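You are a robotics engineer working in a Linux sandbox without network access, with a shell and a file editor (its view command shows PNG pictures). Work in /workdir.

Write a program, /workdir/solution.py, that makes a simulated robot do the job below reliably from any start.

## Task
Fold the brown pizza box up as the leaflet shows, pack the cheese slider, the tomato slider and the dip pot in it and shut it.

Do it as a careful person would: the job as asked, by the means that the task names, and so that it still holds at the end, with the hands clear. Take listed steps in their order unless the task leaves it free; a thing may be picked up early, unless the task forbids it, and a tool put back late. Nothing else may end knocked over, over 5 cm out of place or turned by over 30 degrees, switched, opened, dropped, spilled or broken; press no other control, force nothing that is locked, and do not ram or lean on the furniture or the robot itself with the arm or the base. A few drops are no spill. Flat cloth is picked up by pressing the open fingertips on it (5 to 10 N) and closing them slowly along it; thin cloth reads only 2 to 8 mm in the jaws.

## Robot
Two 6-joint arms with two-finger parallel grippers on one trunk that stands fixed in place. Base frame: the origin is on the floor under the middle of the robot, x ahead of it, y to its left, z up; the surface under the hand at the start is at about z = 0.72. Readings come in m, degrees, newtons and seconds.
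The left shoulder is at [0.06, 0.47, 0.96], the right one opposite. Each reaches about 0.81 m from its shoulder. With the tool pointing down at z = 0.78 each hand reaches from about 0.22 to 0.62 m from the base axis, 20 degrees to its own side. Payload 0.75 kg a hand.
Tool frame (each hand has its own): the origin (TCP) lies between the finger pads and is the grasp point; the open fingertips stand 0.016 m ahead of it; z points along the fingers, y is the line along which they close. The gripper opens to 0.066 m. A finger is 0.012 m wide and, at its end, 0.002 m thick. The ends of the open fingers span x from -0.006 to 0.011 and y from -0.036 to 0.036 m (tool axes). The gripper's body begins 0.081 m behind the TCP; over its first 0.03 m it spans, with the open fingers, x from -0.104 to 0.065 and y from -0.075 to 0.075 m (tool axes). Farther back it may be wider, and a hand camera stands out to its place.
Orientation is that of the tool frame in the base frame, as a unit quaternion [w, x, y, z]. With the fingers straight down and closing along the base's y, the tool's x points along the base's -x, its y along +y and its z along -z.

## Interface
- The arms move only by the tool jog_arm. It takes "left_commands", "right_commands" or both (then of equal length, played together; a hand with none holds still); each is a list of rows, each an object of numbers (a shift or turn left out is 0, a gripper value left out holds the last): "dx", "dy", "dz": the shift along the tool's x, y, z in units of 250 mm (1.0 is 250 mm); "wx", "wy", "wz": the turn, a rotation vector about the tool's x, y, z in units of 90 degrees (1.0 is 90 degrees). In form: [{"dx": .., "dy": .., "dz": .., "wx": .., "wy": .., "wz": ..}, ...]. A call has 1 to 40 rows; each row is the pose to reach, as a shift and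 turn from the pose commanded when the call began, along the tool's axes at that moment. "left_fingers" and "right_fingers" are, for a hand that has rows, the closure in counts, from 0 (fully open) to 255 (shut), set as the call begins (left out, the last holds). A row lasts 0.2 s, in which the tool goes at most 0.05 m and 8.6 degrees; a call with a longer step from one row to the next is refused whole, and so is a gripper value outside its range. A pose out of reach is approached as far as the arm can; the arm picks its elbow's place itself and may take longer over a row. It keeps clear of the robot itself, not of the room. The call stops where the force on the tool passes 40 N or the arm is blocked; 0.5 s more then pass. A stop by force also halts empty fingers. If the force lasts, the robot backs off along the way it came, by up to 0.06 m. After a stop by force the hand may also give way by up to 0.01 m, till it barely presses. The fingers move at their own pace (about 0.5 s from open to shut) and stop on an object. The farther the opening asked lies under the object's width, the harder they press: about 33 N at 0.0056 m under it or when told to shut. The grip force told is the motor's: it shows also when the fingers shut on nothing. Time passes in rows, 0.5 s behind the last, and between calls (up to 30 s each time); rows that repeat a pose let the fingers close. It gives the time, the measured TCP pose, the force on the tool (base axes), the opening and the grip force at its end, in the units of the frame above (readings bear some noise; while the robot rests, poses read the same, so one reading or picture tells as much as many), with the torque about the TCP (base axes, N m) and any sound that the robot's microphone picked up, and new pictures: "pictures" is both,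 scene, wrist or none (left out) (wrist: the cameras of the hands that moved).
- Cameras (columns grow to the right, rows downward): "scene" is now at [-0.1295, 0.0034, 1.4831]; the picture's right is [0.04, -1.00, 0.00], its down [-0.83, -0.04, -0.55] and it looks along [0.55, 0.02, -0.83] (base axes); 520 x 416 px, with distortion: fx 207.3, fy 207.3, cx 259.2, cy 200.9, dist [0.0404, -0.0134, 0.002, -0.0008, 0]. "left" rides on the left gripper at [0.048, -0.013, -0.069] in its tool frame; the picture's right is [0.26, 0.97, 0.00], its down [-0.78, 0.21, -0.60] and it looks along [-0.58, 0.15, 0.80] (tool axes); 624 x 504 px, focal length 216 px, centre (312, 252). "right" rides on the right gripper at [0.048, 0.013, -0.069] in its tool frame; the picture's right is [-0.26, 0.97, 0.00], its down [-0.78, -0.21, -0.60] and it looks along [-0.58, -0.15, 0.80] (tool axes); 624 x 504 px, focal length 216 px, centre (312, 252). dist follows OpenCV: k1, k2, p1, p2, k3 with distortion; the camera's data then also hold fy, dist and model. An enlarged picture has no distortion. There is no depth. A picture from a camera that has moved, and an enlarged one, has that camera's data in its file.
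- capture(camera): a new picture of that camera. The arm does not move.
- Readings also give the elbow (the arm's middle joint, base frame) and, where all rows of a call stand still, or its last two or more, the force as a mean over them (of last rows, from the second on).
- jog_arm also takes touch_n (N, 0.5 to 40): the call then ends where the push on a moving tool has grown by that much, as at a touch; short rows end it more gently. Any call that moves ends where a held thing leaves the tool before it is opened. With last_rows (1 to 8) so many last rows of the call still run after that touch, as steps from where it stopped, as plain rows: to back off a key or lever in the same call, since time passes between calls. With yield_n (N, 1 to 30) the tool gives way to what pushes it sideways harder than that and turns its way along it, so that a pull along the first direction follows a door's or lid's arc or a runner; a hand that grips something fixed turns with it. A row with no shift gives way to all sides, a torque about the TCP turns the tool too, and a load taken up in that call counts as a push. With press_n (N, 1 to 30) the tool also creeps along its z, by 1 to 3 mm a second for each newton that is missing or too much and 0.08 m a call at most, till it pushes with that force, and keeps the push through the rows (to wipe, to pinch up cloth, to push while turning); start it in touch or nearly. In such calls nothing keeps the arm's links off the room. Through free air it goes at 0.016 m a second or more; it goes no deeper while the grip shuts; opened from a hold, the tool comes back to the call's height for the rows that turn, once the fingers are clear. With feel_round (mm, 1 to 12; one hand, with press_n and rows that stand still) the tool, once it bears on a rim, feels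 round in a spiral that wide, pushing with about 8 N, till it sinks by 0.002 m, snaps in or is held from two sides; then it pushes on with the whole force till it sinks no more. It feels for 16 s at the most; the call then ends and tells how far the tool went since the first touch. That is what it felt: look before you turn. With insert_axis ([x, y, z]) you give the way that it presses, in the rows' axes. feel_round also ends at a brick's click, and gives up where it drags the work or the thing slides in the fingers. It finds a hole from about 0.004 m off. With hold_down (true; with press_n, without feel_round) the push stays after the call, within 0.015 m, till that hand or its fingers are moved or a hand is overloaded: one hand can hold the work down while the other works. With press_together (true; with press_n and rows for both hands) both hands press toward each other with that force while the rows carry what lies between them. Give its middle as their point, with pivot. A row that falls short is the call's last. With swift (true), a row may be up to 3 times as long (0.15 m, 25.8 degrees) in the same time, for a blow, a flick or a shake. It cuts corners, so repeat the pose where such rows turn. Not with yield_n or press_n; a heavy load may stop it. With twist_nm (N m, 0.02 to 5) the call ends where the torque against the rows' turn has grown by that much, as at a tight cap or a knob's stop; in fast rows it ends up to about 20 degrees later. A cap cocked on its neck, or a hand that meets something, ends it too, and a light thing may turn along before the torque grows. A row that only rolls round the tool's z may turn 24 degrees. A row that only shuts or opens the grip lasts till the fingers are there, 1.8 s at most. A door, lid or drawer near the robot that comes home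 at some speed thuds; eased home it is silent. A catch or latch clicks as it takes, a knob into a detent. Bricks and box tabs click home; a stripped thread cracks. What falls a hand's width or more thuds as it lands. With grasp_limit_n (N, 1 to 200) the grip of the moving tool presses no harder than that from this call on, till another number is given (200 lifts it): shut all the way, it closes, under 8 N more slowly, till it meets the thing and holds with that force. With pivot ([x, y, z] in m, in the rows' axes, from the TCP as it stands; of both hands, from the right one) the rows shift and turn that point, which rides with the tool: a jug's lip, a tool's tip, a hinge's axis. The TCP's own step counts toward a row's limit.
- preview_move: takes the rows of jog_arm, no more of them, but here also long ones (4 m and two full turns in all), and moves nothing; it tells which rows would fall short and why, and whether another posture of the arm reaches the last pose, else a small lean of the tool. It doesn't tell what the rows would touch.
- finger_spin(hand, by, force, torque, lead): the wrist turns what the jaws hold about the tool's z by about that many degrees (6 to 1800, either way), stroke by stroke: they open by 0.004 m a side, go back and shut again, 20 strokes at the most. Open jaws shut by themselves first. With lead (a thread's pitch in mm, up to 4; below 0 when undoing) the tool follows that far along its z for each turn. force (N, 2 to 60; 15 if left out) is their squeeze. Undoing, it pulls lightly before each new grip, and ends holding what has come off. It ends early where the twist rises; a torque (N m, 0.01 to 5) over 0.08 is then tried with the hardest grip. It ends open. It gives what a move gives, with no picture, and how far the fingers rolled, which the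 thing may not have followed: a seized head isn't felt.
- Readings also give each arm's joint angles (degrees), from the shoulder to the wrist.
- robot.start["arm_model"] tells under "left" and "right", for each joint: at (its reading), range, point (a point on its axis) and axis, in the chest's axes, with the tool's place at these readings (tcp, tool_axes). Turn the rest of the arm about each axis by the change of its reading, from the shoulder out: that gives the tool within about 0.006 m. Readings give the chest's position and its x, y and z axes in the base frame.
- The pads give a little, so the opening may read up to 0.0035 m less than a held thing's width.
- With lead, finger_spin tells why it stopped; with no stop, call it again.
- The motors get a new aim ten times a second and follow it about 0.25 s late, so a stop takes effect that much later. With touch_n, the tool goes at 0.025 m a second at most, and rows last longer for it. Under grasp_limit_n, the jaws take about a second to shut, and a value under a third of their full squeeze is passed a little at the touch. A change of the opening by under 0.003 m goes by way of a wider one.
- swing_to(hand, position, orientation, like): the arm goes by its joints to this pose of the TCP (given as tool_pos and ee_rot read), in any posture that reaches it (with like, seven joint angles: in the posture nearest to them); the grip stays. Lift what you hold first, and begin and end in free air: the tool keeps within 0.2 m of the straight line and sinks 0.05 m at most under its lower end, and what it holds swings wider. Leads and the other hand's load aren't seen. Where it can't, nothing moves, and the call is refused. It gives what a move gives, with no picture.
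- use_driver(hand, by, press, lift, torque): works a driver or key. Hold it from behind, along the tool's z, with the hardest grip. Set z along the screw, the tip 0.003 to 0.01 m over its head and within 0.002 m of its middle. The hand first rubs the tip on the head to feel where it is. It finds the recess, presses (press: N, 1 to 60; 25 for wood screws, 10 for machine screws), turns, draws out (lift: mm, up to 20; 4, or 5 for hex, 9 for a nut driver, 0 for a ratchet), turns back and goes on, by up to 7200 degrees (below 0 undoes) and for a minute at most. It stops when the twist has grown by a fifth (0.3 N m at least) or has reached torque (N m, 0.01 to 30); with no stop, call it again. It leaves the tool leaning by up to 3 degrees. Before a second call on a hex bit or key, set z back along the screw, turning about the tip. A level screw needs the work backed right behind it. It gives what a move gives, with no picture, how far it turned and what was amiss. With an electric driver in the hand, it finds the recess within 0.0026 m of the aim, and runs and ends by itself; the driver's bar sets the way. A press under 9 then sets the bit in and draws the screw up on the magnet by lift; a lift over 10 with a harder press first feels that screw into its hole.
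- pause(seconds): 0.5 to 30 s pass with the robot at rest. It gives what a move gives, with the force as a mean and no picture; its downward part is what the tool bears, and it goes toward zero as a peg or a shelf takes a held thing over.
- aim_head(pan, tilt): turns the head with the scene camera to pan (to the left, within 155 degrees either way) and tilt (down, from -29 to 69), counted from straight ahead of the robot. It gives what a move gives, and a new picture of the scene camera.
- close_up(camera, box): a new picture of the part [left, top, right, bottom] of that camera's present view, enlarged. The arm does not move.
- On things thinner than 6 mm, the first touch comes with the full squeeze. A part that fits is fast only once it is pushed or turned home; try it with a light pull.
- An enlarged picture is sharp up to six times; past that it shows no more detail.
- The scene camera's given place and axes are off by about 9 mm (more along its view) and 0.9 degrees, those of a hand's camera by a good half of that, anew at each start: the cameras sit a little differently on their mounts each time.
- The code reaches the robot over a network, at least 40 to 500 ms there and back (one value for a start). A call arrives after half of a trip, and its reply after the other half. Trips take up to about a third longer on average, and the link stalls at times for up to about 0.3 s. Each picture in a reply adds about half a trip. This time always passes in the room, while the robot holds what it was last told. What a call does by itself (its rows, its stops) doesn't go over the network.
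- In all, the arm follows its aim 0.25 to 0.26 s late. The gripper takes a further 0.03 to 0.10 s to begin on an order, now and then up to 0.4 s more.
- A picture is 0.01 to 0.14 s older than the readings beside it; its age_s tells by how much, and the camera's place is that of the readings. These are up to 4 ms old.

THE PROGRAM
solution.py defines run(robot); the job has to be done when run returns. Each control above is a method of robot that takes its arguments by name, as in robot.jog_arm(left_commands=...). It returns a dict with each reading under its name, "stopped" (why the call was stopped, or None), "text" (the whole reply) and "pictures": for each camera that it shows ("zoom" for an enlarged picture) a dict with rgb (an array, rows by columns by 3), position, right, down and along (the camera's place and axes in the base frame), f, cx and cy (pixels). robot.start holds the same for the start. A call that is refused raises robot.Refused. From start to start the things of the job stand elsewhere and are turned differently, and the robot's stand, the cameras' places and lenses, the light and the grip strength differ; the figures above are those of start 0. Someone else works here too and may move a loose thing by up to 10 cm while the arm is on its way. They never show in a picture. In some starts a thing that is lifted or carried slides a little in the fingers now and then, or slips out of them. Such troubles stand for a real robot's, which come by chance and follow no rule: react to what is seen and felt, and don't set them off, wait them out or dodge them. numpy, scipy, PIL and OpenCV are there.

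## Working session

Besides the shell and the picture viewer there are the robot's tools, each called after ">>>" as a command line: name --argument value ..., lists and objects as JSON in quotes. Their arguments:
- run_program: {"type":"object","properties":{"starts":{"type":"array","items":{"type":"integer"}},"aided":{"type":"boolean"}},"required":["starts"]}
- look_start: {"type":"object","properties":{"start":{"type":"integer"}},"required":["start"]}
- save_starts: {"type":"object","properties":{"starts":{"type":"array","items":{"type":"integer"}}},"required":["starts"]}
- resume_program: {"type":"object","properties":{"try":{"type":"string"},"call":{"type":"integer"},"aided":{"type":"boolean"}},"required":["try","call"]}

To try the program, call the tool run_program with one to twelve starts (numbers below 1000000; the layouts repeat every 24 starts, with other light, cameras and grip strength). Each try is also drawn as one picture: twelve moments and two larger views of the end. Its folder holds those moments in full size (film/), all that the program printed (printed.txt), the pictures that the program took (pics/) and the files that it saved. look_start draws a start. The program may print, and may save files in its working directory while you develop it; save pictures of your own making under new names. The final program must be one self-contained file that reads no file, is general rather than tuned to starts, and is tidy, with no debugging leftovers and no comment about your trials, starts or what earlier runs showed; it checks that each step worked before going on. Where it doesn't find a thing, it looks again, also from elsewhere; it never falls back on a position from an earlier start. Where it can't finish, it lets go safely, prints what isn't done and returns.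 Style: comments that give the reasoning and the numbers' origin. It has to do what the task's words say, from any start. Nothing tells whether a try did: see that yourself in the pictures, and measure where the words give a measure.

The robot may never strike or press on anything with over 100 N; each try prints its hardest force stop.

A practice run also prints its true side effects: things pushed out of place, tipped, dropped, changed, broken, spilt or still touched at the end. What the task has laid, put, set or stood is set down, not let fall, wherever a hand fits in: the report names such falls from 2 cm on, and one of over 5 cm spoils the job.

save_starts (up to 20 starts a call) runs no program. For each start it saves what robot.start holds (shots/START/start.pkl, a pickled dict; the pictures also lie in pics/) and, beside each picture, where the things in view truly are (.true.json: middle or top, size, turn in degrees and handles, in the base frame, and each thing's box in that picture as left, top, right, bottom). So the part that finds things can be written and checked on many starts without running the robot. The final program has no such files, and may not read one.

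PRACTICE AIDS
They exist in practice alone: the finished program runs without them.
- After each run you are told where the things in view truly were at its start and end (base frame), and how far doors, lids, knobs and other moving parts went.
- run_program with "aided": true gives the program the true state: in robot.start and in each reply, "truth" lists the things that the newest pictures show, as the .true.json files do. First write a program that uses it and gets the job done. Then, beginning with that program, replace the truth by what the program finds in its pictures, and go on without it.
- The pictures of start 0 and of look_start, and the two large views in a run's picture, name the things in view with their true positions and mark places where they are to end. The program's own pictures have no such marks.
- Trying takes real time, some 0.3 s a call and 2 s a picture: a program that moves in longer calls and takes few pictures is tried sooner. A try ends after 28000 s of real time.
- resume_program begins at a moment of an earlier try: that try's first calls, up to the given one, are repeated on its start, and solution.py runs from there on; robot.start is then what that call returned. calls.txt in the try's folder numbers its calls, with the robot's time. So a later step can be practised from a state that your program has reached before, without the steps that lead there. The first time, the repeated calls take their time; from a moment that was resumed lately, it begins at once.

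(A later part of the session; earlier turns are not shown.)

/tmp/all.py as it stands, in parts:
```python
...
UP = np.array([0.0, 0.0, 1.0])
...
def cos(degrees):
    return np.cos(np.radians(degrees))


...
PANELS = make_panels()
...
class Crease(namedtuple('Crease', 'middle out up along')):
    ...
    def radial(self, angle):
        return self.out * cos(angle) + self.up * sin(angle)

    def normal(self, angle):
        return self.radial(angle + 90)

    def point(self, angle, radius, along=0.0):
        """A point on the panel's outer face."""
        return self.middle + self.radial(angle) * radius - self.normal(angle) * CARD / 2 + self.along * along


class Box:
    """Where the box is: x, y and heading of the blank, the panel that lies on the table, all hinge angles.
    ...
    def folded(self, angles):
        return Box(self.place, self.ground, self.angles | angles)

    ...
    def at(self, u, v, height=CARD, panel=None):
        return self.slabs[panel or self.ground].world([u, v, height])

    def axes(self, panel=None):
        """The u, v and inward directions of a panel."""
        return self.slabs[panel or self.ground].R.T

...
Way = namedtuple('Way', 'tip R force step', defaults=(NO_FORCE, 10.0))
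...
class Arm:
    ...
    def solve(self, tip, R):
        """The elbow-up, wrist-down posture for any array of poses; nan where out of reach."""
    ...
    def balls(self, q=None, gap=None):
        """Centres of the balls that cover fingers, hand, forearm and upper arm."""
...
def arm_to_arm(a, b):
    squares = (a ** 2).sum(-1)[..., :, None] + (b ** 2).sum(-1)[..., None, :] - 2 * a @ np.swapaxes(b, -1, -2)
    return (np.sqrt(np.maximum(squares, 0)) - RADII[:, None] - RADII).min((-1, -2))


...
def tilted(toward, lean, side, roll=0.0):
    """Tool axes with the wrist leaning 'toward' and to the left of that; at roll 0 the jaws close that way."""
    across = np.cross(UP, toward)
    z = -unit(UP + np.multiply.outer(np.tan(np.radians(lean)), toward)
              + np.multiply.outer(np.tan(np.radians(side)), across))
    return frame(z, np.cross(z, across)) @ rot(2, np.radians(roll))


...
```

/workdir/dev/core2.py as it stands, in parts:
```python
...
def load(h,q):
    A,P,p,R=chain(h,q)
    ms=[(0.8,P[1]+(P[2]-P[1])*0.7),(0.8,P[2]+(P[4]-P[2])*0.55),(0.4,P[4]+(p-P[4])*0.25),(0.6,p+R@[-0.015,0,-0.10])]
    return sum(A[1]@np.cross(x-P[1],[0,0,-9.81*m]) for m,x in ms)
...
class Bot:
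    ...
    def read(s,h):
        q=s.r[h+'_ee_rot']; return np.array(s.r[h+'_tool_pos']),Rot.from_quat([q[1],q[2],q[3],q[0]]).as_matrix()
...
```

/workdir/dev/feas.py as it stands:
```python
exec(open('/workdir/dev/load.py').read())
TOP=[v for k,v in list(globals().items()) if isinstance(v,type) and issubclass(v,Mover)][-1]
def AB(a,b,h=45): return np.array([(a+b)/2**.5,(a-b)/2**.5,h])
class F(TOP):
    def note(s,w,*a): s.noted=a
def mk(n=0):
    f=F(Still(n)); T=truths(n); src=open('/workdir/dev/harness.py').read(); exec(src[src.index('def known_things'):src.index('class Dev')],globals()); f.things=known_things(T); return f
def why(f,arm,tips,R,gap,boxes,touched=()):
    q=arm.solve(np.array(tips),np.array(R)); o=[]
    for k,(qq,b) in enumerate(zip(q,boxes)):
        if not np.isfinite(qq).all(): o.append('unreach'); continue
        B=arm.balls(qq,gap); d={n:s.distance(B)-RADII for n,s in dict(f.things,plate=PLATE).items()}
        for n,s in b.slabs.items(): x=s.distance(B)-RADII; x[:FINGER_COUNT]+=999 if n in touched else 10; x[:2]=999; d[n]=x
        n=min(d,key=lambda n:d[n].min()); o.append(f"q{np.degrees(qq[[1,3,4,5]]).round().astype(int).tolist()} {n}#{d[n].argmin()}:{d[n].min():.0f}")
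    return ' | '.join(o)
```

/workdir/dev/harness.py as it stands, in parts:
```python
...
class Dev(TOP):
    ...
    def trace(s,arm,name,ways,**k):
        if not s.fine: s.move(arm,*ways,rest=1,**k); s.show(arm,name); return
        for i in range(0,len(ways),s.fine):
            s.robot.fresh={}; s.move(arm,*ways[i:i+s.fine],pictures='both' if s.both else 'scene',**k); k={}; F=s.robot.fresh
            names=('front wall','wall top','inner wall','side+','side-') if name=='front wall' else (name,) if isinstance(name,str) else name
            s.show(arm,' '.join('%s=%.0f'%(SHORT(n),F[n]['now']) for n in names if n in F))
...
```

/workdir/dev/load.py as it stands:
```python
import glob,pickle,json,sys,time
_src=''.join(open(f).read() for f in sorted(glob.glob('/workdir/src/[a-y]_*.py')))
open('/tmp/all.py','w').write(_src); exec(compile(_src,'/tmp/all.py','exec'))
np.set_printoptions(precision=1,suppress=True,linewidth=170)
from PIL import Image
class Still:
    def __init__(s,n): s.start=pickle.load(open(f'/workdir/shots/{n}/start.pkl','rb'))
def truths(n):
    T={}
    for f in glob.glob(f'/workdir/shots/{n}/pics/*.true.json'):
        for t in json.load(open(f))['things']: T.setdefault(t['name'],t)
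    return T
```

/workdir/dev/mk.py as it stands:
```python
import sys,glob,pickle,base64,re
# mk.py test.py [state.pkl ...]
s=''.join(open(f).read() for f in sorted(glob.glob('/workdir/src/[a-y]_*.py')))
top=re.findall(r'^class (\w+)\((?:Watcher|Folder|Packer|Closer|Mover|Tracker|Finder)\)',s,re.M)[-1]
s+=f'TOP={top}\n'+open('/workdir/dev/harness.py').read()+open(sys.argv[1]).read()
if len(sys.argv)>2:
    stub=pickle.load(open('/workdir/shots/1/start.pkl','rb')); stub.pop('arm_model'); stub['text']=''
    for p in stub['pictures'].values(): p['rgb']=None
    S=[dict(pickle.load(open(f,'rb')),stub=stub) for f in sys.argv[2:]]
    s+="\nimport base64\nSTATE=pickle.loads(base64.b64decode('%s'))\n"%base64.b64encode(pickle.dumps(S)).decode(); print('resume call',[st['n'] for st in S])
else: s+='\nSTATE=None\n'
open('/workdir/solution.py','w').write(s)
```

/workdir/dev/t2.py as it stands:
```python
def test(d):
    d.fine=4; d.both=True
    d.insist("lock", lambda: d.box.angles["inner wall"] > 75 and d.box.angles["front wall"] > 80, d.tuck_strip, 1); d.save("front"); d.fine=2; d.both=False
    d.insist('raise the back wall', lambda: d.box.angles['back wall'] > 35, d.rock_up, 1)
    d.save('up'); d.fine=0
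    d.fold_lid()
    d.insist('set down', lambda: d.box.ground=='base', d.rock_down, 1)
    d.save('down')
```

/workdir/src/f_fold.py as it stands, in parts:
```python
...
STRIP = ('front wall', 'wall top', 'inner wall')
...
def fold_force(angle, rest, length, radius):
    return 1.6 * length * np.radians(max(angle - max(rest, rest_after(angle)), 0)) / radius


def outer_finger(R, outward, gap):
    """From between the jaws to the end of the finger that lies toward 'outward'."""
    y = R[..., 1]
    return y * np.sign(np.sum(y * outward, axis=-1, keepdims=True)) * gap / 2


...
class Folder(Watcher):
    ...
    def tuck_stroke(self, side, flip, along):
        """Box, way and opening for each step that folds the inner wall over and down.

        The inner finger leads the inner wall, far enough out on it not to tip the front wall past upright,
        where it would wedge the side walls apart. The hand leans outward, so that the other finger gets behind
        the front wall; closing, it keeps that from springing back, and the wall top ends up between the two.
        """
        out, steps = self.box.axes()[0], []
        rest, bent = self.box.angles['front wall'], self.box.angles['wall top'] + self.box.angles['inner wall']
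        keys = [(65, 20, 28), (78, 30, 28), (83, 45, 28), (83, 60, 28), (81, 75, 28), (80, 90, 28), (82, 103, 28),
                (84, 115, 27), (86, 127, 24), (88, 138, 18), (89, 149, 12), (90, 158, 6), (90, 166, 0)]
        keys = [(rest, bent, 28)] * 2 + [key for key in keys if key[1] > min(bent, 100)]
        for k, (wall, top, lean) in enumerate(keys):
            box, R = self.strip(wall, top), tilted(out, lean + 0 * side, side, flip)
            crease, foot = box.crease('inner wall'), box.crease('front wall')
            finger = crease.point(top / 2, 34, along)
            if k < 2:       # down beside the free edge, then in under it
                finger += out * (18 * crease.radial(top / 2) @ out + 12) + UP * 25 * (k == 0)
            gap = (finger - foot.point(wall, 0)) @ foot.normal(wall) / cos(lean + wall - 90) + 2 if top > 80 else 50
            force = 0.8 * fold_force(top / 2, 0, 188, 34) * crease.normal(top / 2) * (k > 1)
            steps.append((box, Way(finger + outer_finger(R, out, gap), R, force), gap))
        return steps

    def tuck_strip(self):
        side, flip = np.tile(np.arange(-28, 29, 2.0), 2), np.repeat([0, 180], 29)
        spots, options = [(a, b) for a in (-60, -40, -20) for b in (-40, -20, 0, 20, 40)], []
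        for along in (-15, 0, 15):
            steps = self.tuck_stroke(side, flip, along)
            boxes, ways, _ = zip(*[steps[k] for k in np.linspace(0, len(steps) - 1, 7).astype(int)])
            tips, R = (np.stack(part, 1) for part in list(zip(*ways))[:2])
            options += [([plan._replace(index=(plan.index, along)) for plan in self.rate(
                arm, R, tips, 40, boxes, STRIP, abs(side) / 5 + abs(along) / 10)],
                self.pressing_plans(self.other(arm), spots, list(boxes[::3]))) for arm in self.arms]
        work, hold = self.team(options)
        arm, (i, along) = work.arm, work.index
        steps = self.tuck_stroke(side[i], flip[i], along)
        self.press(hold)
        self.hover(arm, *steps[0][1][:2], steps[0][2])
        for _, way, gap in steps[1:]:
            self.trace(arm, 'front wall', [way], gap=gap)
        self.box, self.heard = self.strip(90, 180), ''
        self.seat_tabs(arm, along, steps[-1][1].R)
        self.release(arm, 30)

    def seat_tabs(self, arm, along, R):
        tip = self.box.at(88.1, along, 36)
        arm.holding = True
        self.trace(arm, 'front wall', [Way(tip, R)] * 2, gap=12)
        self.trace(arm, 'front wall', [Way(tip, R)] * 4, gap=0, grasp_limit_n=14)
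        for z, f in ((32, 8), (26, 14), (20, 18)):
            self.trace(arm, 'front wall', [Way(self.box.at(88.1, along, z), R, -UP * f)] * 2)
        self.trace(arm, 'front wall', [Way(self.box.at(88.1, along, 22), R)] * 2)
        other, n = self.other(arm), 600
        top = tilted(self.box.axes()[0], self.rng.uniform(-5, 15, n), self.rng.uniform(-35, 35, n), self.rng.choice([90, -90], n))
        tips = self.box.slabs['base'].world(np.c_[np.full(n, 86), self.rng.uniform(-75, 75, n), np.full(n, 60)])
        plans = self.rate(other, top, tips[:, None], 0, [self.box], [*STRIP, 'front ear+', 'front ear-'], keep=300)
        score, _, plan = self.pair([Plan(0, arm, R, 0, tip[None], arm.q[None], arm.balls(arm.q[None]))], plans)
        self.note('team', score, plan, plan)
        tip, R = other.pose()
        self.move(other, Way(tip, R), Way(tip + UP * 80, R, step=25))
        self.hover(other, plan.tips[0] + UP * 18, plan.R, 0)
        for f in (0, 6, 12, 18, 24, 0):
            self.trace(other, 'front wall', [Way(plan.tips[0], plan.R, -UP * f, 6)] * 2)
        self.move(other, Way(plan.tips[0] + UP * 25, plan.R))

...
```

>>> resume_program --try "038_start20" --call 221 --aided true

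```text
start 20: the program ran to its end; ended at 541 s after 25 calls; force stops 0; side effects: slider box front is still touched; slider box inner is still touched; picture: runs/039_start20/film.png
truly, at the start (base frame, m): brown pizza box middle [0.327, -0.247, 0.721], turned 114.0 degrees; cheese slider middle [0.594, 0.038, 0.745], turned -45.0 degrees; brown pizza box inside top [0.325, -0.247, 0.723], turned 114.0 degrees; tomato slider middle [0.656, 0.101, 0.745], turned -5.0 degrees; dip pot middle [0.532, -0.024, 0.738], turned -45.0 degrees; brown pizza box front wall middle [0.436, -0.199, 0.721], turned to -0.0 degrees (shut 90.0, open 0.0); brown pizza box wall top middle [0.464, -0.186, 0.721], turned to -0.0 degrees (shut 90.0, open 0.0); brown pizza box right front ear middle [0.384, -0.086, 0.721], turned to -0.0 degrees (shut 90.0, open 0.0); brown pizza box right side middle [0.276, -0.133, 0.721], turned to 0.0 degrees (shut 90.0, open 0.0); brown pizza box inner wall middle [0.492, -0.174, 0.721], turned to -0.0 degrees (shut 90.0, open 0.0); brown pizza box left front ear middle [0.484, -0.313, 0.721], turned to -0.0 degrees (shut 90.0, open 0.0); brown pizza box left side middle [0.377, -0.36, 0.721], turned to 0.0 degrees (shut 90.0, open 0.0); brown pizza box back wall middle [0.217, -0.295, 0.721], turned to -0.0 degrees (shut 90.0, open 0.0); brown pizza box left back ear middle [0.269, -0.408, 0.721], turned to 0.0 degrees (shut 90.0, open 0.0); order tray middle [0.594, 0.038, 0.724], turned -45.0 degrees; pizza box leaflet middle [0.449, -0.538, 0.853], turned -141.0 degrees
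truly, at the end (base frame, m): brown pizza box middle [0.322, -0.179, 0.723], turned 138.0 degrees; cheese slider middle [0.595, 0.039, 0.745], turned -45.0 degrees; brown pizza box inside top [0.32, -0.18, 0.725], turned 138.0 degrees; tomato slider middle [0.657, 0.101, 0.745], turned -5.0 degrees; dip pot middle [0.533, -0.023, 0.738], turned -45.0 degrees; brown pizza box inner wall middle [0.379, -0.116, 0.755], turned to 117.1 degrees (shut 90.0, open 0.0); brown pizza box front wall middle [0.383, -0.111, 0.752], turned to 90.3 degrees (shut 90.0, open 0.0); brown pizza box wall top middle [0.38, -0.114, 0.781], turned to 62.6 degrees (shut 90.0, open 0.0); brown pizza box right front ear middle [0.33, -0.068, 0.752], turned to 89.9 degrees (shut 90.0, open 0.0); brown pizza box left front ear middle [0.431, -0.16, 0.753], turned to 89.9 degrees (shut 90.0, open 0.0); brown pizza box left back ear middle [0.311, -0.291, 0.752], turned to 87.4 degrees (shut 90.0, open 0.0); brown pizza box left side middle [0.393, -0.245, 0.752], turned to 88.1 degrees (shut 90.0, open 0.0); brown pizza box right side middle [0.249, -0.113, 0.75], turned to 88.1 degrees (shut 90.0, open 0.0); brown pizza box back wall middle [0.241, -0.267, 0.723], turned to 0.3 degrees (shut 90.0, open 0.0); brown pizza box right back ear middle [0.21, -0.199, 0.751], turned to 86.5 degrees (shut 90.0, open 0.0); brown pizza box lid middle [0.164, -0.351, 0.722], turned to 0.1 degrees (shut 90.0, open 0.0)
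truly, parts that move: brown pizza box front wall turns from 90 (shut) to 0 (open) degrees: -0 at the start, -0 to 91.1 on the way, 90.3 at the end; brown pizza box wall top turns from 90 (shut) to 0 (open) degrees: -0 at the start, -0.3 to 64.6 on the way, 62.6 at the end; brown pizza box right front ear turns from 90 (shut) to 0 (open) degrees: -0 at the start, -0 to 98 on the way, 89.9 at the end; brown pizza box right side turns from 90 (shut) to 0 (open) degrees: 0 at the start, 0 to 88.1 on the way, 88.1 at the end; brown pizza box inner wall turns from 90 (shut) to 0 (open) degrees: -0 at the start, -0 to 117.1 on the way, 117.1 at the end; brown pizza box left front ear turns from 90 (shut) to 0 (open) degrees: -0 at the start, -0 to 101.7 on the way, 89.9 at the end; brown pizza box left side turns from 90 (shut) to 0 (open) degrees: 0 at the start, 0 to 88.1 on the way, 88.1 at the end; brown pizza box back wall turns from 90 (shut) to 0 (open) degrees: -0 at the start, -0 to 0.3 on the way, 0.3 at the end
```

```bash
cd /workdir; cut -c1-170 $(ls -d runs/*|tail -1)/log.txt
```

```text
221 team 73 apart 30: l 21 at [177 15] z [-0 -37] | r 23 at [-40 -20] z [11 26]
227   FW=51 WT=13 IW=12 S+=83 S-=86 l tip [170 17 70] err [-6 2 -1] ff [0 0 0] F [0 0 1] gap 50.0 grip 0.2
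228   FW=88 WT=14 IW=13 S+=83 S-=86 l tip [104 19 80] err [-12 4 -4] ff [-2 0 -1] F [2 7 1] gap 49.8 grip 0.0
229   FW=91 WT=22 IW=19 S+=83 S-=86 l tip [93 19 75] err [-6 4 -3] ff [-2 -0 -1] F [4 9 2] gap 49.7 grip 0.1
230   FW=91 WT=30 IW=25 S+=83 S-=86 l tip [87 18 70] err [-5 3 -3] ff [-2 -0 -2] F [5 10 4] gap 49.7 grip 0.0
231   FW=91 WT=35 IW=28 S+=83 S-=86 l tip [83 18 65] err [-5 3 -0] ff [-1 -0 -3] F [5 9 5] gap 49.8 grip 0.1
232   FW=91 WT=47 IW=29 S+=83 S-=86 l tip [79 16 60] err [-5 1 2] ff [-1 0 -3] F [1 6 5] gap 45.1 grip 0.3
233   FW=91 WT=59 IW=32 S+=84 S-=86 l tip [77 16 52] err [-4 1 3] ff [0 -0 -3] F [2 10 8] gap 45.4 grip 1.2
234   FW=91 WT=56 IW=46 S+=84 S-=85 l tip [76 14 47] err [-3 -1 6] ff [1 -0 -4] F [2 10 8] gap 44.1 grip 1.7
235   FW=91 WT=58 IW=64 S+=86 S-=86 l tip [77 13 39] err [-1 -2 4] ff [2 -0 -3] F [1 6 6] gap 40.7 grip 1.5
236   FW=90 WT=61 IW=75 S+=86 S-=86 l tip [80 12 35] err [0 -3 5] ff [3 -0 -3] F [0 5 6] gap 36.4 grip 1.7
237   FW=88 WT=64 IW=84 S+=87 S-=87 l tip [81 12 33] err [0 -3 5] ff [4 0 -2] F [0 8 6] gap 30.0 grip 1.6
238   FW=88 WT=64 IW=92 S+=87 S-=87 l tip [83 12 31] err [0 -3 5] ff [4 -0 -2] F [0 7 7] gap 25.8 grip 1.4
239   FW=89 WT=65 IW=98 S+=87 S-=87 l tip [84 12 31] err [-1 -3 6] ff [5 0 -1] F [-1 6 4] gap 21.7 grip 2.5
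240   FW=90 WT=64 IW=108 S+=88 S-=88 l tip [85 17 31] err [-3 2 -5] ff [0 0 0] F [-5 -12 0] gap 13.4 grip 2.7
241   FW=90 WT=64 IW=116 S+=88 S-=88 l tip [87 18 32] err [-2 3 -4] ff [0 0 0] F [-5 -10 -1] gap 8.5 grip 13.6
242   FW=90 WT=63 IW=116 S+=88 S-=88 l tip [86 18 31] err [-2 3 -1] ff [0 0 -8] F [3 11 10] gap 8.5 grip 14.3
243   FW=90 WT=63 IW=116 S+=88 S-=88 l tip [87 17 30] err [-2 2 4] ff [0 0 -14] F [1 8 19] gap 8.7 grip 13.7
244   FW=90 WT=64 IW=116 S+=88 S-=88 l tip [86 16 26] err [-2 1 6] ff [0 0 -18] F [-0 5 19] gap 8.8 grip 13.9
245   FW=90 WT=63 IW=116 S+=88 S-=88 l tip [86 16 26] err [-2 1 4] ff [0 0 0] F [1 5 0] gap 8.5 grip 13.5
245 team none
246 Traceback (most recent call last):
  File "solution.py", line 1543, in run
    try: test(d)
         ~~~~^^^
  File "solution.py", line 1549, in test
    d.insist("lock", lambda: d.box.angles["inner wall"] > 75 and d.box.angles["front wall"] > 80, d.tuck_strip, 1); d.save("front"); d.fine=2; d.both=False
    ~~~~~~~~^^^^^^^^^^^^^^^^^^^^^^^^^^^^^^^^^^^^^^^^^^^^^^^^^^^^^^^^^^^^^^^^^^^^^^^^^^^^^^^^^^^^^^^^^^^^^^^^^^^^^^
  File "solution.py", line 938, in insist
    attempt()
    ~~~~~~~^^
  File "solution.py", line 1328, in tuck_strip
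    self.seat_tabs(arm, along, steps[-1][1].R)
    ~~~~~~~~~~~~~~^^^^^^^^^^^^^^^^^^^^^^^^^^^^
  File "solution.py", line 1347, in seat_tabs
    self.hover(other, plan.tips[0] + UP * 18, plan.R, 0)
                      ^^^^^^^^^
AttributeError: 'NoneType' object has no attribute 'tips'

246 END t=540
```

```bash
cd /workdir; ls runs/039_start20/pics | grep png | tail -8 | tr '\n' ' '; ls runs/039_start20/film; cat dev/mont.py; python3 dev/mont.py v/m.png 2 800 $(ls runs/039_start20/pics/*_left.png | tail -8 | head -1) $(ls runs/039_start20/pics/*_left.png | tail -1) $(ls runs/038_start20/pics/*_zoom.png | tail -1) $(ls runs/039_start20/film/* | tail -1); python3 - <<'E'
import json
d=json.load(open('/workdir/shots/20/pics/000_scene.true.json'))
for t in d['things']:
    if 'inner' in t['name'] or 'wall top' in t['name'] or 'left front ear' in t['name'] or 'left side' in t['name'] or 'front wall' in t['name']: print(t)
E
```

```text
285_right.png 285_scene.png 286_left.png 286_right.png 286_scene.png 287_left.png 287_right.png 287_scene.png 00_441s.png
01_500s.png
02_517s.png
03_519s.png
04_521s.png
05_524s.png
06_526s.png
07_528s.png
08_531s.png
09_534s.png
10_537s.png
11_541s.png
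import sys,numpy as np
from PIL import Image,ImageDraw
def mont(files,out,cols=3,w=None):
    ims=[Image.open(f).convert('RGB') for f in files]
    W=w or max(i.width for i in ims); ims=[i.resize((W,int(i.height*W/i.width)),Image.LANCZOS) for i in ims]; H=max(i.height for i in ims)
    rows=(len(ims)+cols-1)//cols
    M=Image.new('RGB',(W*cols,H*rows))
    for k,(i,f) in enumerate(zip(ims,files)):
        ImageDraw.Draw(i).text((3,3),f.split('/')[-1],fill=(255,0,255))
        M.paste(i,(k%cols*W,k//cols*H))
    M.save(out)
if __name__=='__main__':
    mont(sys.argv[4:],sys.argv[1],int(sys.argv[2]),int(sys.argv[3]) or None)
{'name': 'brown pizza box front wall', 'centre': [0.436, -0.199, 0.721], 'moves': 'turns', 'axis': [0.4, -0.91, 0.0], 'pivot': [0.41, -0.21, 0.721], 'now': -0.0, 'shut_open': [90.0, 0.0], 'box': [221, 206, 258, 236]}
{'name': 'brown pizza box wall top', 'centre': [0.464, -0.186, 0.721], 'moves': 'turns', 'axis': [0.4, -0.91, 0.0], 'pivot': [0.461, -0.188, 0.721], 'now': -0.0, 'shut_open': [90.0, 0.0], 'box': [220, 205, 249, 229]}
{'name': 'brown pizza box inner wall', 'centre': [0.492, -0.174, 0.721], 'handles': [[0.509, -0.166, 0.721]], 'moves': 'turns', 'axis': [0.4, -0.91, 0.0], 'pivot': [0.467, -0.185, 0.721], 'now': -0.0, 'shut_open': [90.0, 0.0], 'box': [213, 200, 249, 228]}
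{'name': 'brown pizza box left front ear', 'centre': [0.484, -0.313, 0.721], 'handles': [[0.5, -0.294, 0.721]], 'moves': 'turns', 'axis': [0.4, -0.91, 0.0], 'pivot': [0.458, -0.325, 0.721], 'now': -0.0, 'shut_open': [90.0, 0.0], 'box': [250, 201, 266, 212]}
{'name': 'brown pizza box left side', 'centre': [0.377, -0.36, 0.721], 'moves': 'turns', 'axis': [-0.91, -0.4, 0.0], 'pivot': [0.366, -0.335, 0.721], 'now': 0.0, 'shut_open': [90.0, 0.0], 'box': [259, 206, 295, 233]}
```

View /workdir/v/m.png

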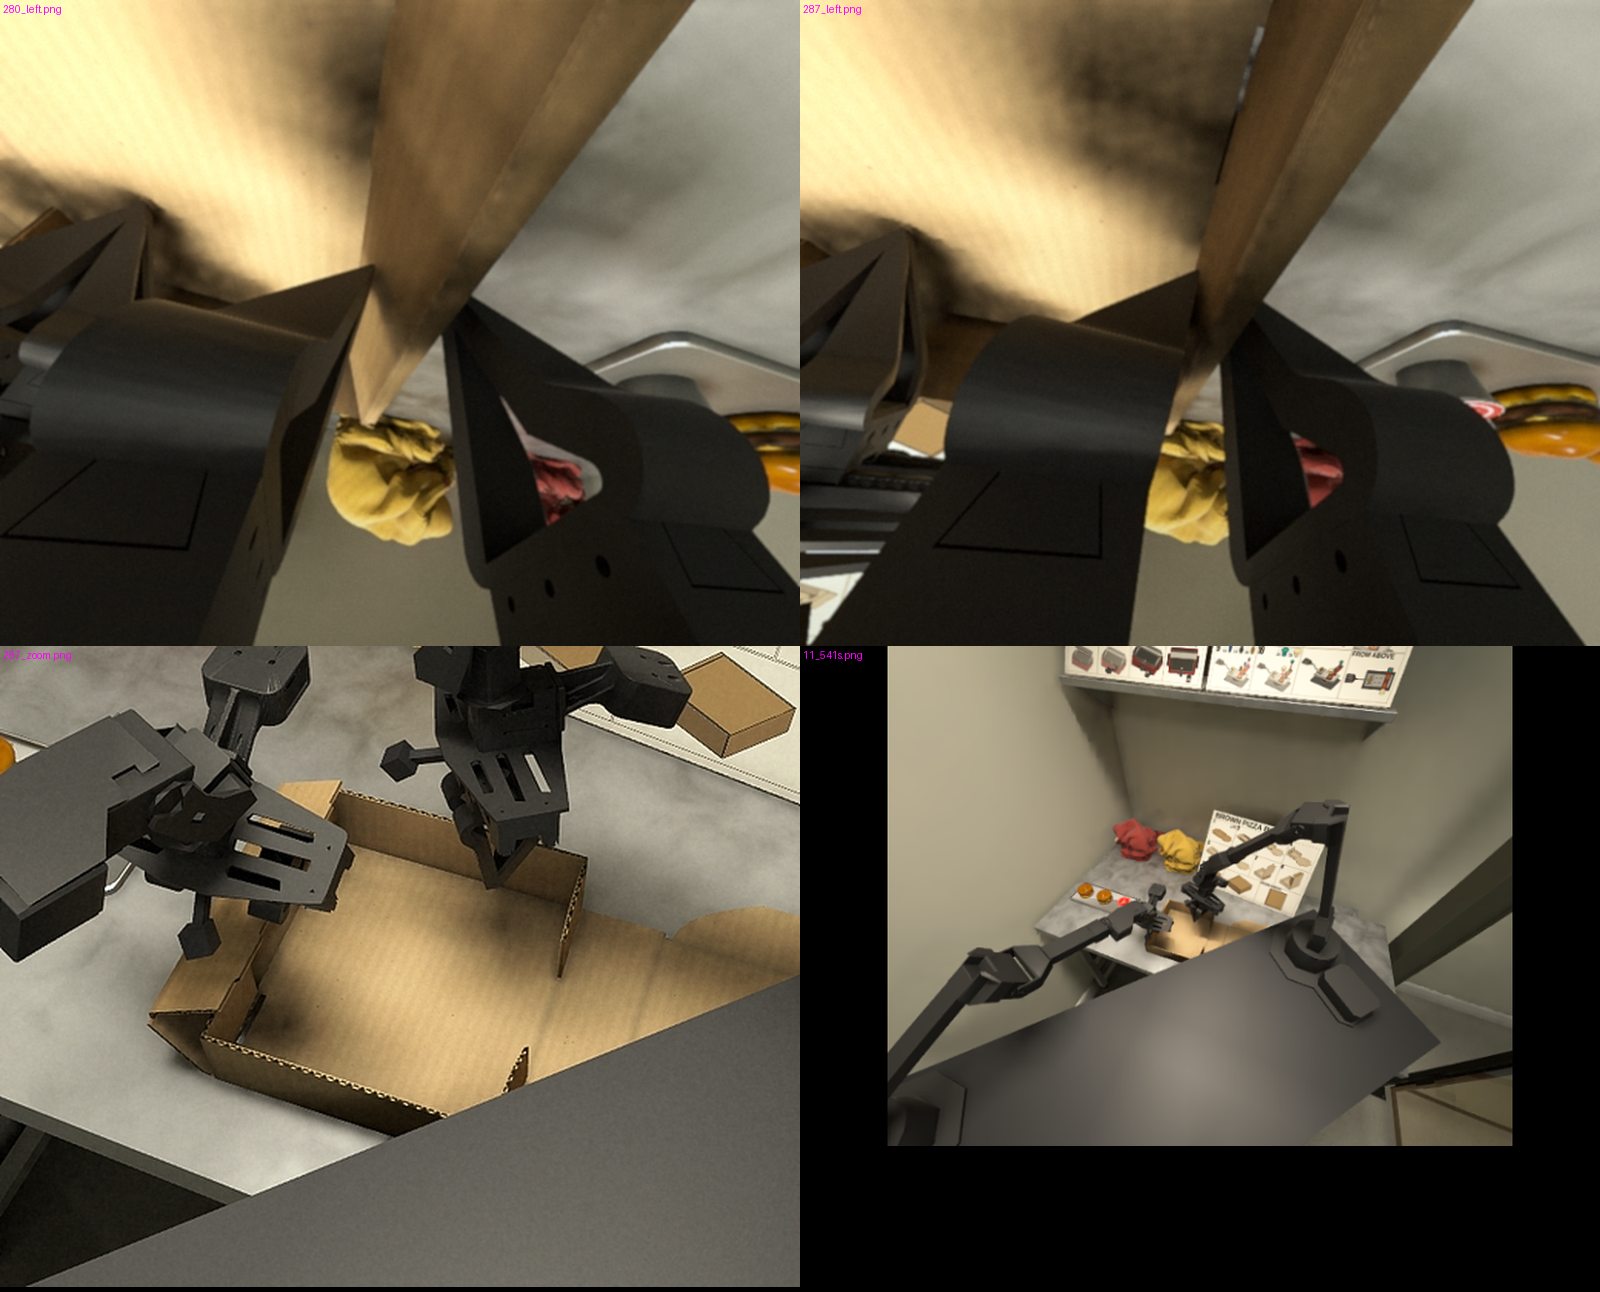

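```bash
cd /workdir; cat > /tmp/w.py <<'E'
exec(open('/workdir/dev/feas.py').read())
f=mk(20); f.box=Box((320,-179,47),angles={k:88 for k in PANELS if k[:4]=='side' or 'ear' in k or k in STRIP})
out=f.box.axes()[0]
for flip in(0,180):
 for al in (15,40):
  Rl=tilted(out,0.,22.,flip); q=f.left.solve(f.box.at(88,al,30),Rl); B=f.left.balls(q,9); print('left',flip,al,np.degrees(q))
  for lean,side,roll in((0,-10,90),(0,-25,90),(0,-25,-90),(0,-35,90),(0,-35,-90),(-15,-25,90),(0,-25,0),(0,-25,180)):
    R=tilted(out,float(lean),float(side),roll); t=f.box.at(86,-65,60); qq=f.right.solve(t,R)
    print('  ',lean,side,roll,why(f,f.right,[t],[R],0,[f.box],[*STRIP,'front ear-']),'%.0f'%arm_to_arm(B,f.right.balls(qq,0)))
E
python3 /tmp/w.py
```

```text
left 0 15 [-64.2  62.9  45.2   9.9  51.7 -26. ]
   0 -10 90 q[38, 11, 59, 163] side-#2:33 -30
   0 -25 90 q[42, 26, 66, 150] side-#2:28 -12
   0 -25 -90 q[43, 26, 67, -29] side-#3:28 -11
   0 -35 90 q[46, 34, 73, 144] side-#2:24 8
   0 -35 -90 q[47, 34, 74, -35] side-#3:24 8
   -15 -25 90 q[36, 38, 49, 132] side-#2:27 -3
   0 -25 0 q[43, 26, 67, 60] side-#2:32 0
   0 -25 180 q[43, 26, 67, -119] side-#2:35 -25
left 0 40 [-65.1  56.6  58.   11.4  45.5 -28.7]
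   0 -10 90 q[38, 11, 59, 163] side-#2:33 -14
   0 -25 90 q[42, 26, 66, 150] side-#2:28 12
   0 -25 -90 q[43, 26, 67, -29] side-#3:28 13
   0 -35 90 q[46, 34, 73, 144] side-#2:24 33
   0 -35 -90 q[47, 34, 74, -35] side-#3:24 33
   -15 -25 90 q[36, 38, 49, 132] side-#2:27 17
   0 -25 0 q[43, 26, 67, 60] side-#2:32 24
   0 -25 180 q[43, 26, 67, -119] side-#2:35 -8
left 180 15 [-64.4  61.4  48.7  10.3  49.8 153.3]
   0 -10 90 q[38, 11, 59, 163] side-#2:33 12
   0 -25 90 q[42, 26, 66, 150] side-#2:28 40
   0 -25 -90 q[43, 26, 67, -29] side-#3:28 39
   0 -35 90 q[46, 34, 73, 144] side-#2:24 58
   0 -35 -90 q[47, 34, 74, -35] side-#3:24 57
   -15 -25 90 q[36, 38, 49, 132] side-#2:27 38
   0 -25 0 q[43, 26, 67, 60] side-#2:32 44
   0 -25 180 q[43, 26, 67, -119] side-#2:35 45
left 180 40 [-65.4  55.6  60.6  11.8  44.  150.6]
   0 -10 90 q[38, 11, 59, 163] side-#2:33 32
   0 -25 90 q[42, 26, 66, 150] side-#2:28 62
   0 -25 -90 q[43, 26, 67, -29] side-#3:28 61
   0 -35 90 q[46, 34, 73, 144] side-#2:24 81
   0 -35 -90 q[47, 34, 74, -35] side-#3:24 81
   -15 -25 90 q[36, 38, 49, 132] side-#2:27 60
   0 -25 0 q[43, 26, 67, 60] side-#2:32 67
   0 -25 180 q[43, 26, 67, -119] side-#2:35 59
```

```bash
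cd /workdir; python3 - <<'E'
p='src/f_fold.py'; s=open(p).read()
a=s.index("        out, steps = self.box.axes()[0], []\n        rest, bent"); b=s.index("    def tuck_strip(")
s=s[:a]+'''        out, steps = self.box.axes()[0], []
        rest = [self.box.angles[name] for name in STRIP]
        keys = [(80, 14, 12, 30, 28), (89, 28, 20, 22, 28), (89, 42, 28, 17, 28), (89, 56, 36, 15, 28),
                (89, 70, 44, 15, 28), (89, 82, 50, 15, 28), (89, 90, 56, 16, 24), (90, 90, 62, 20, 18),
                (90, 90, 70, 26, 12), (90, 90, 78, 30, 5), (90, 90, 84, 30, 0)]
        keys = [(*rest, 30, 28)] * 2 + [key for key in keys if key[1] + key[2] > min(rest[1] + rest[2], 100)]
        for k, (wall, top, inner, lever, lean) in enumerate(keys):
            box, R = self.box.folded(dict(zip(STRIP, (wall, top, inner)))), tilted(out, lean + 0 * side, side, flip)
            crease, foot = box.crease('inner wall'), box.crease('front wall')
            finger = crease.point(inner, lever, along)
            if k < 2:       # down beside the free edge, then in under it
                finger += out * (22 * crease.radial(inner) @ out + 12) + UP * 25 * (k == 0)
            gap = 50
            if top + inner > 80:
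                gap = (finger - foot.point(wall, 0)) @ foot.normal(wall) / cos(lean + wall - 90) + 3
            force = 0.8 * fold_force(inner, 0, 188, lever) * crease.normal(inner) * (k > 1)
            if top + inner > 80:
                force *= UP       # the other finger takes the level part
            steps.append((box, Way(finger + outer_finger(R, out, gap), R, force), gap))
        return steps

'''+s[b:]
s=s.replace("np.repeat([0, 180], 29)\n        spots, options","np.repeat([180, 180], 29)\n        spots, options")
s=s.replace("for along in (-15, 0, 15):\n            steps = self.tuck","for along in (15, 25):\n            steps = self.tuck")
s=s.replace('''        for z, f in ((32, 8), (26, 14), (20, 18)):
            self.trace(arm, 'front wall', [Way(self.box.at(88.1, along, z), R, -UP * f)] * 2)
        self.trace(arm, 'front wall', [Way(self.box.at(88.1, along, 22), R)] * 2)
''','').replace("tip = self.box.at(88.1, along, 36)","tip = self.box.at(88.1, along, 28)")
open(p,'w').write(s)
E
python3 dev/mk.py dev/t2.py runs/038_start20/state_strip.pkl; N=200 python3 dev/crash.py | head -30 | cut -c1-120
```

```text
resume call [221]
Failed to lock (there is no room for both hands), looking again.
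221 team none
221 miss lock there is no room for both hands
221 Traceback (most recent call last):
  File "/workdir/solution.py", line 1545, in run
    try: test(d)
         ~~~~^^^
  File "/workdir/solution.py", line 1551, in test
    d.insist("lock", lambda: d.box.angles["inner wall"] > 75 and d.box.angles["front wall"] > 80, d.tuck_strip, 1); d.sa
    ~~~~~~~~^^^^^^^^^^^^^^^^^^^^^^^^^^^^^^^^^^^^^^^^^^^^^^^^^^^^^^^^^^^^^^^^^^^^^^^^^^^^^^^^^^^^^^^^^^^^^^^^^^^^^^
  File "/workdir/solution.py", line 945, in insist
    raise GiveUp(f'could not {what}')
GiveUp: could not lock

221 END t=0
```

```bash
cd /workdir; cat > /tmp/w.py <<'E'
exec(open('/workdir/dev/feas.py').read())
f=mk(20); f.box=Box((320,-179,47),angles={k:86 for k in PANELS if k[:4]=='side' or 'ear' in k}|dict(zip(STRIP,(51,13,12))))
for flip in(0,180):
 for al in (15,40,60):
  for side in (10.,22.):
    st=f.tuck_stroke(np.array([side]),np.array([flip]),al); st=[st[k] for k in(0,1,3,6,9,-1)]
    print(flip,al,side,why(f,f.left,[w.tip[0] for b,w,g in st],[w.R[0] for b,w,g in st],40,[b for b,w,g in st],STRIP))
E
python3 /tmp/w.py
```

```text
0 15 10.0 q[62, -29, 72, 3] dip pot#0:64 | q[64, -29, 69, 4] tray#0:51 | q[67, -28, 69, -5] front ear+#2:49 | q[70, -27, 68, -6] front ear+#2:36 | q[74, -16, 71, -12] front ear+#2:35 | unreach
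0 15 22.0 q[51, -34, 50, 10] dip pot#0:65 | q[53, -35, 48, 12] tray#0:51 | q[56, -31, 46, 2] front ear+#2:48 | q[58, -31, 44, 2] front ear+#2:33 | q[59, -16, 43, -10] side+#26:31 | q[63, 10, 51, -26] wall top#26:28
0 40 10.0 q[54, -30, 65, 7] tray#0:83 | q[56, -31, 63, 9] tray#0:61 | q[58, -30, 61, 0] front ear+#2:44 | q[61, -30, 59, -1] front ear+#2:26 | q[62, -17, 60, -9] front ear+#2:25 | q[69, 4, 70, -21] front ear+#2:23
0 40 22.0 q[46, -36, 46, 14] inner wall#27:73 | q[48, -38, 44, 16] inner wall#27:56 | q[50, -34, 41, 6] front ear+#2:43 | q[53, -35, 39, 5] front ear+#2:25 | q[53, -17, 37, -8] front ear+#2:25 | q[57, 11, 45, -29] front ear+#2:23
0 60 10.0 q[49, -32, 61, 10] inner wall#27:86 | q[51, -32, 59, 11] inner wall#27:69 | q[53, -31, 56, 2] front ear+#2:42 | q[56, -31, 54, 2] front ear+#2:27 | q[57, -18, 54, -8] front ear+#2:26 | q[62, 4, 63, -23] front ear+#2:24
0 60 22.0 q[42, -38, 43, 17] inner wall#27:73 | q[45, -40, 41, 20] inner wall#27:56 | q[46, -37, 38, 9] front ear+#2:42 | q[49, -37, 36, 9] front ear+#2:27 | q[50, -18, 33, -7] front ear+#3:26 | q[53, 13, 41, -31] side+#9:22
180 15 10.0 q[59, -29, 70, -176] dip pot#1:65 | q[61, -30, 67, -174] tray#1:51 | q[65, -28, 66, 177] front ear+#3:48 | q[67, -28, 65, 176] front ear+#3:34 | q[69, -16, 67, 169] front ear+#3:33 | unreach
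180 15 22.0 q[50, -34, 49, -169] dip pot#1:66 | q[52, -36, 47, -167] tray#1:51 | q[54, -32, 44, -177] front ear+#3:46 | q[57, -32, 43, -177] front ear+#3:31 | q[58, -16, 41, 171] front ear+#3:30 | q[62, 10, 49, 153] front ear+#5:26
180 40 10.0 q[52, -31, 64, -172] tray#1:83 | q[54, -32, 61, -170] tray#1:62 | q[57, -30, 59, -179] front ear+#3:43 | q[59, -30, 57, -180] front ear+#3:25 | q[60, -17, 58, 171] front ear+#3:25 | q[66, 4, 67, 158] front ear+#3:23
180 40 22.0 q[45, -37, 45, -165] inner wall#30:78 | q[47, -39, 43, -162] inner wall#18:59 | q[49, -35, 40, -173] front ear+#3:41 | q[52, -36, 38, -174] front ear+#3:25 | q[52, -17, 36, 172] front ear+#3:25 | q[56, 12, 44, 150] front ear+#3:23
180 60 10.0 q[48, -32, 60, -170] side+#4:85 | q[50, -33, 57, -168] inner wall#18:68 | q[52, -32, 55, -177] front ear+#3:42 | q[54, -32, 53, -177] front ear+#3:27 | q[55, -18, 53, 173] front ear+#2:26 | q[60, 4, 61, 157] front ear+#3:24
180 60 22.0 q[41, -39, 42, -162] inner wall#18:81 | q[44, -41, 40, -159] inner wall#18:59 | q[46, -37, 37, -170] front ear+#3:41 | q[48, -38, 35, -170] front ear+#3:26 | q[49, -19, 32, 173] front ear+#2:26 | q[52, 13, 40, 148] side+#10:17
```

```bash
cd /workdir; sed -i 's/np.repeat(\[180, 180\], 29)/np.repeat([0, 180], 29)/; s/for along in (15, 25):/for along in (50,):/' src/f_fold.py; sed -i 's/abs(side) \/ 5 + abs(along) \/ 10)\]/abs(abs(side) - 20) \/ 3)]/' src/f_fold.py; python3 dev/mk.py dev/t2.py runs/038_start20/state_strip.pkl; N=200 python3 dev/crash.py | head -30 | cut -c1-120
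```

```text
resume call [221]
221 team 86 apart 37: l 27 at [177 50] z [-0 -34] | r 30 at [-20 -20] z [4 21]
227    l tip [171 57 63] err [-6 7 -5] ff [0 0 0] F [-0 1 0] gap 50.0 grip 0.0
228    l tip [99 55 86] err [-17 5 6] ff [-2 0 -0] F [-0 1 0] gap 50.0 grip 0.0
229    l tip [76 61 64] err [-21 11 -3] ff [-2 0 -2] F [-0 1 0] gap 50.0 grip 0.0
230    l tip [77 62 51] err [-17 12 -7] ff [-2 -0 -5] F [-0 1 0] gap 50.0 grip 0.0
231    l tip [81 60 44] err [-3 10 -11] ff [0 0 -6] F [-0 1 0] gap 27.9 grip 0.0
232    l tip [80 60 37] err [-4 10 -11] ff [0 0 -7] F [-0 1 0] gap 27.9 grip 0.0
233    l tip [84 59 33] err [-1 9 -10] ff [0 0 -6] F [-0 1 0] gap 25.8 grip 0.0
234    l tip [81 54 45] err [-5 4 6] ff [0 0 -4] F [-0 1 0] gap 23.1 grip 0.0
235    l tip [80 56 31] err [-5 6 -5] ff [0 0 -3] F [-0 1 0] gap 23.1 grip 0.0
236    l tip [80 56 28] err [-5 6 -3] ff [0 0 -2] F [-0 1 0] gap 22.1 grip 0.0
237    l tip [81 55 25] err [-6 5 -1] ff [0 0 -1] F [-0 1 0] gap 19.4 grip 0.0
238    l tip [82 54 27] err [-6 4 -0] ff [0 0 -1] F [-0 1 0] gap 16.6 grip 0.0
239    l tip [81 49 43] err [-8 -1 15] ff [0 0 0] F [-0 1 0] gap 12.9 grip 0.0
240    l tip [81 49 43] err [-8 -1 15] ff [0 0 0] F [-0 1 0] gap 2.0 grip 0.0
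240 team 61 apart -80: r 31 at [86 -66] z [-10 55] | r 31 at [86 -66] z [-10 55]
244    r tip [83 -60 57] err [-3 5 -3] ff [0 0 0] F [-0 0 1] gap 2.0 grip 0.1
245    r tip [81 -62 51] err [-5 4 -9] ff [0 0 -6] F [-0 0 1] gap 2.0 grip 0.1
246    r tip [80 -63 46] err [-6 2 -14] ff [0 0 -12] F [-0 0 1] gap 2.0 grip 0.1
247    r tip [78 -65 41] err [-8 1 -19] ff [0 0 -18] F [-0 0 1] gap 2.0 grip 0.1
248    r tip [75 -65 33] err [-11 0 -27] ff [0 0 -24] F [-0 0 1] gap 2.0 grip 0.1
249    r tip [84 -60 57] err [-2 5 -3] ff [0 0 0] F [-0 0 1] gap 2.0 grip 0.1
252 STATE front t=50
252 hold 25 right
257   pinch r tip [83 2 7] err [-5 1 -11] ff [0 0 0] F [-0 0 1] gap 2.0 grip 0.1
258    r tip [136 -9 46] err [6 -5 5] ff [0 0 0] F [-0 0 1] gap 2.0 grip 0.1
259    r tip [206 -19 94] err [6 -7 7] ff [0 0 0] F [-0 0 1] gap 2.0 grip 0.1
260    r tip [238 -25 128] err [0 -8 2] ff [0 0 0] F [-0 0 1] gap 2.0 grip 0.1
261    r tip [230 -28 155] err [-1 -8 -1] ff [0 0 0] F [-0 0 1] gap 2.0 grip 0.1
262    r tip [190 -26 174] err [-0 -7 -1] ff [0 0 0] F [-0 0 1] gap 2.0 grip 0.1
```

>>> resume_program --try "038_start20" --call 221 --aided true

```text
start 20: the program ran to its end; ended at 550 s after 34 calls; force stops 0; side effects: slider box roll is still touched; slider box inner is still touched; slider box right side is still touched; slider box right back ear is still touched; picture: runs/040_start20/film.png
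truly, at the start (base frame, m): brown pizza box middle [0.327, -0.247, 0.721], turned 114.0 degrees; cheese slider middle [0.594, 0.038, 0.745], turned -45.0 degrees; brown pizza box inside top [0.325, -0.247, 0.723], turned 114.0 degrees; tomato slider middle [0.656, 0.101, 0.745], turned -5.0 degrees; dip pot middle [0.532, -0.024, 0.738], turned -45.0 degrees; brown pizza box front wall middle [0.436, -0.199, 0.721], turned to -0.0 degrees (shut 90.0, open 0.0); brown pizza box wall top middle [0.464, -0.186, 0.721], turned to -0.0 degrees (shut 90.0, open 0.0); brown pizza box right front ear middle [0.384, -0.086, 0.721], turned to -0.0 degrees (shut 90.0, open 0.0); brown pizza box right side middle [0.276, -0.133, 0.721], turned to 0.0 degrees (shut 90.0, open 0.0); brown pizza box inner wall middle [0.492, -0.174, 0.721], turned to -0.0 degrees (shut 90.0, open 0.0); brown pizza box left front ear middle [0.484, -0.313, 0.721], turned to -0.0 degrees (shut 90.0, open 0.0); brown pizza box left side middle [0.377, -0.36, 0.721], turned to 0.0 degrees (shut 90.0, open 0.0); brown pizza box back wall middle [0.217, -0.295, 0.721], turned to -0.0 degrees (shut 90.0, open 0.0); brown pizza box left back ear middle [0.269, -0.408, 0.721], turned to 0.0 degrees (shut 90.0, open 0.0); order tray middle [0.594, 0.038, 0.724], turned -45.0 degrees; pizza box leaflet middle [0.449, -0.538, 0.853], turned -141.0 degrees
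truly, at the end (base frame, m): brown pizza box middle [0.316, -0.18, 0.721], turned 141.0 degrees; cheese slider middle [0.595, 0.039, 0.745], turned -45.0 degrees; brown pizza box inside top [0.315, -0.181, 0.723], turned 141.0 degrees; tomato slider middle [0.657, 0.101, 0.745], turned -5.0 degrees; dip pot middle [0.533, -0.023, 0.738], turned -45.0 degrees; brown pizza box wall top middle [0.369, -0.113, 0.78], turned to 13.7 degrees (shut 90.0, open 0.0); brown pizza box inner wall middle [0.361, -0.124, 0.806], turned to 8.8 degrees (shut 90.0, open 0.0); brown pizza box left front ear middle [0.429, -0.167, 0.758], turned to 105.7 degrees (shut 90.0, open 0.0); brown pizza box front wall middle [0.372, -0.11, 0.749], turned to 95.9 degrees (shut 90.0, open 0.0); brown pizza box right front ear middle [0.304, -0.067, 0.757], turned to 106.3 degrees (shut 90.0, open 0.0); brown pizza box left side middle [0.4, -0.246, 0.747], turned to 68.4 degrees (shut 90.0, open 0.0); brown pizza box right side middle [0.233, -0.113, 0.747], turned to 68.9 degrees (shut 90.0, open 0.0); brown pizza box left back ear middle [0.322, -0.299, 0.758], turned to 87.4 degrees (shut 90.0, open 0.0); brown pizza box right back ear middle [0.198, -0.2, 0.758], turned to 86.5 degrees (shut 90.0, open 0.0); brown pizza box back wall middle [0.242, -0.272, 0.721], turned to 0.0 degrees (shut 90.0, open 0.0); order tray middle [0.595, 0.039, 0.724], turned -45.0 degrees
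truly, parts that move: brown pizza box front wall turns from 90 (shut) to 0 (open) degrees: -0 at the start, -0 to 102.8 on the way, 95.9 at the end; brown pizza box wall top turns from 90 (shut) to 0 (open) degrees: -0 at the start, -0 to 23.8 on the way, 13.7 at the end; brown pizza box right front ear turns from 90 (shut) to 0 (open) degrees: -0 at the start, -0 to 150.1 on the way, 106.3 at the end; brown pizza box right side turns from 90 (shut) to 0 (open) degrees: 0 at the start, 0 to 82.9 on the way, 68.9 at the end; brown pizza box inner wall turns from 90 (shut) to 0 (open) degrees: -0 at the start, -0 to 19.1 on the way, 8.8 at the end; brown pizza box left front ear turns from 90 (shut) to 0 (open) degrees: -0 at the start, -0 to 145.8 on the way, 105.7 at the end; brown pizza box left side turns from 90 (shut) to 0 (open) degrees: 0 at the start, 0 to 85.8 on the way, 68.4 at the end; brown pizza box back wall turns from 90 (shut) to 0 (open) degrees: -0 at the start, -0 to 0.1 on the way, 0 at the end
Failed to lock (the left hand fell short), looking again.
```

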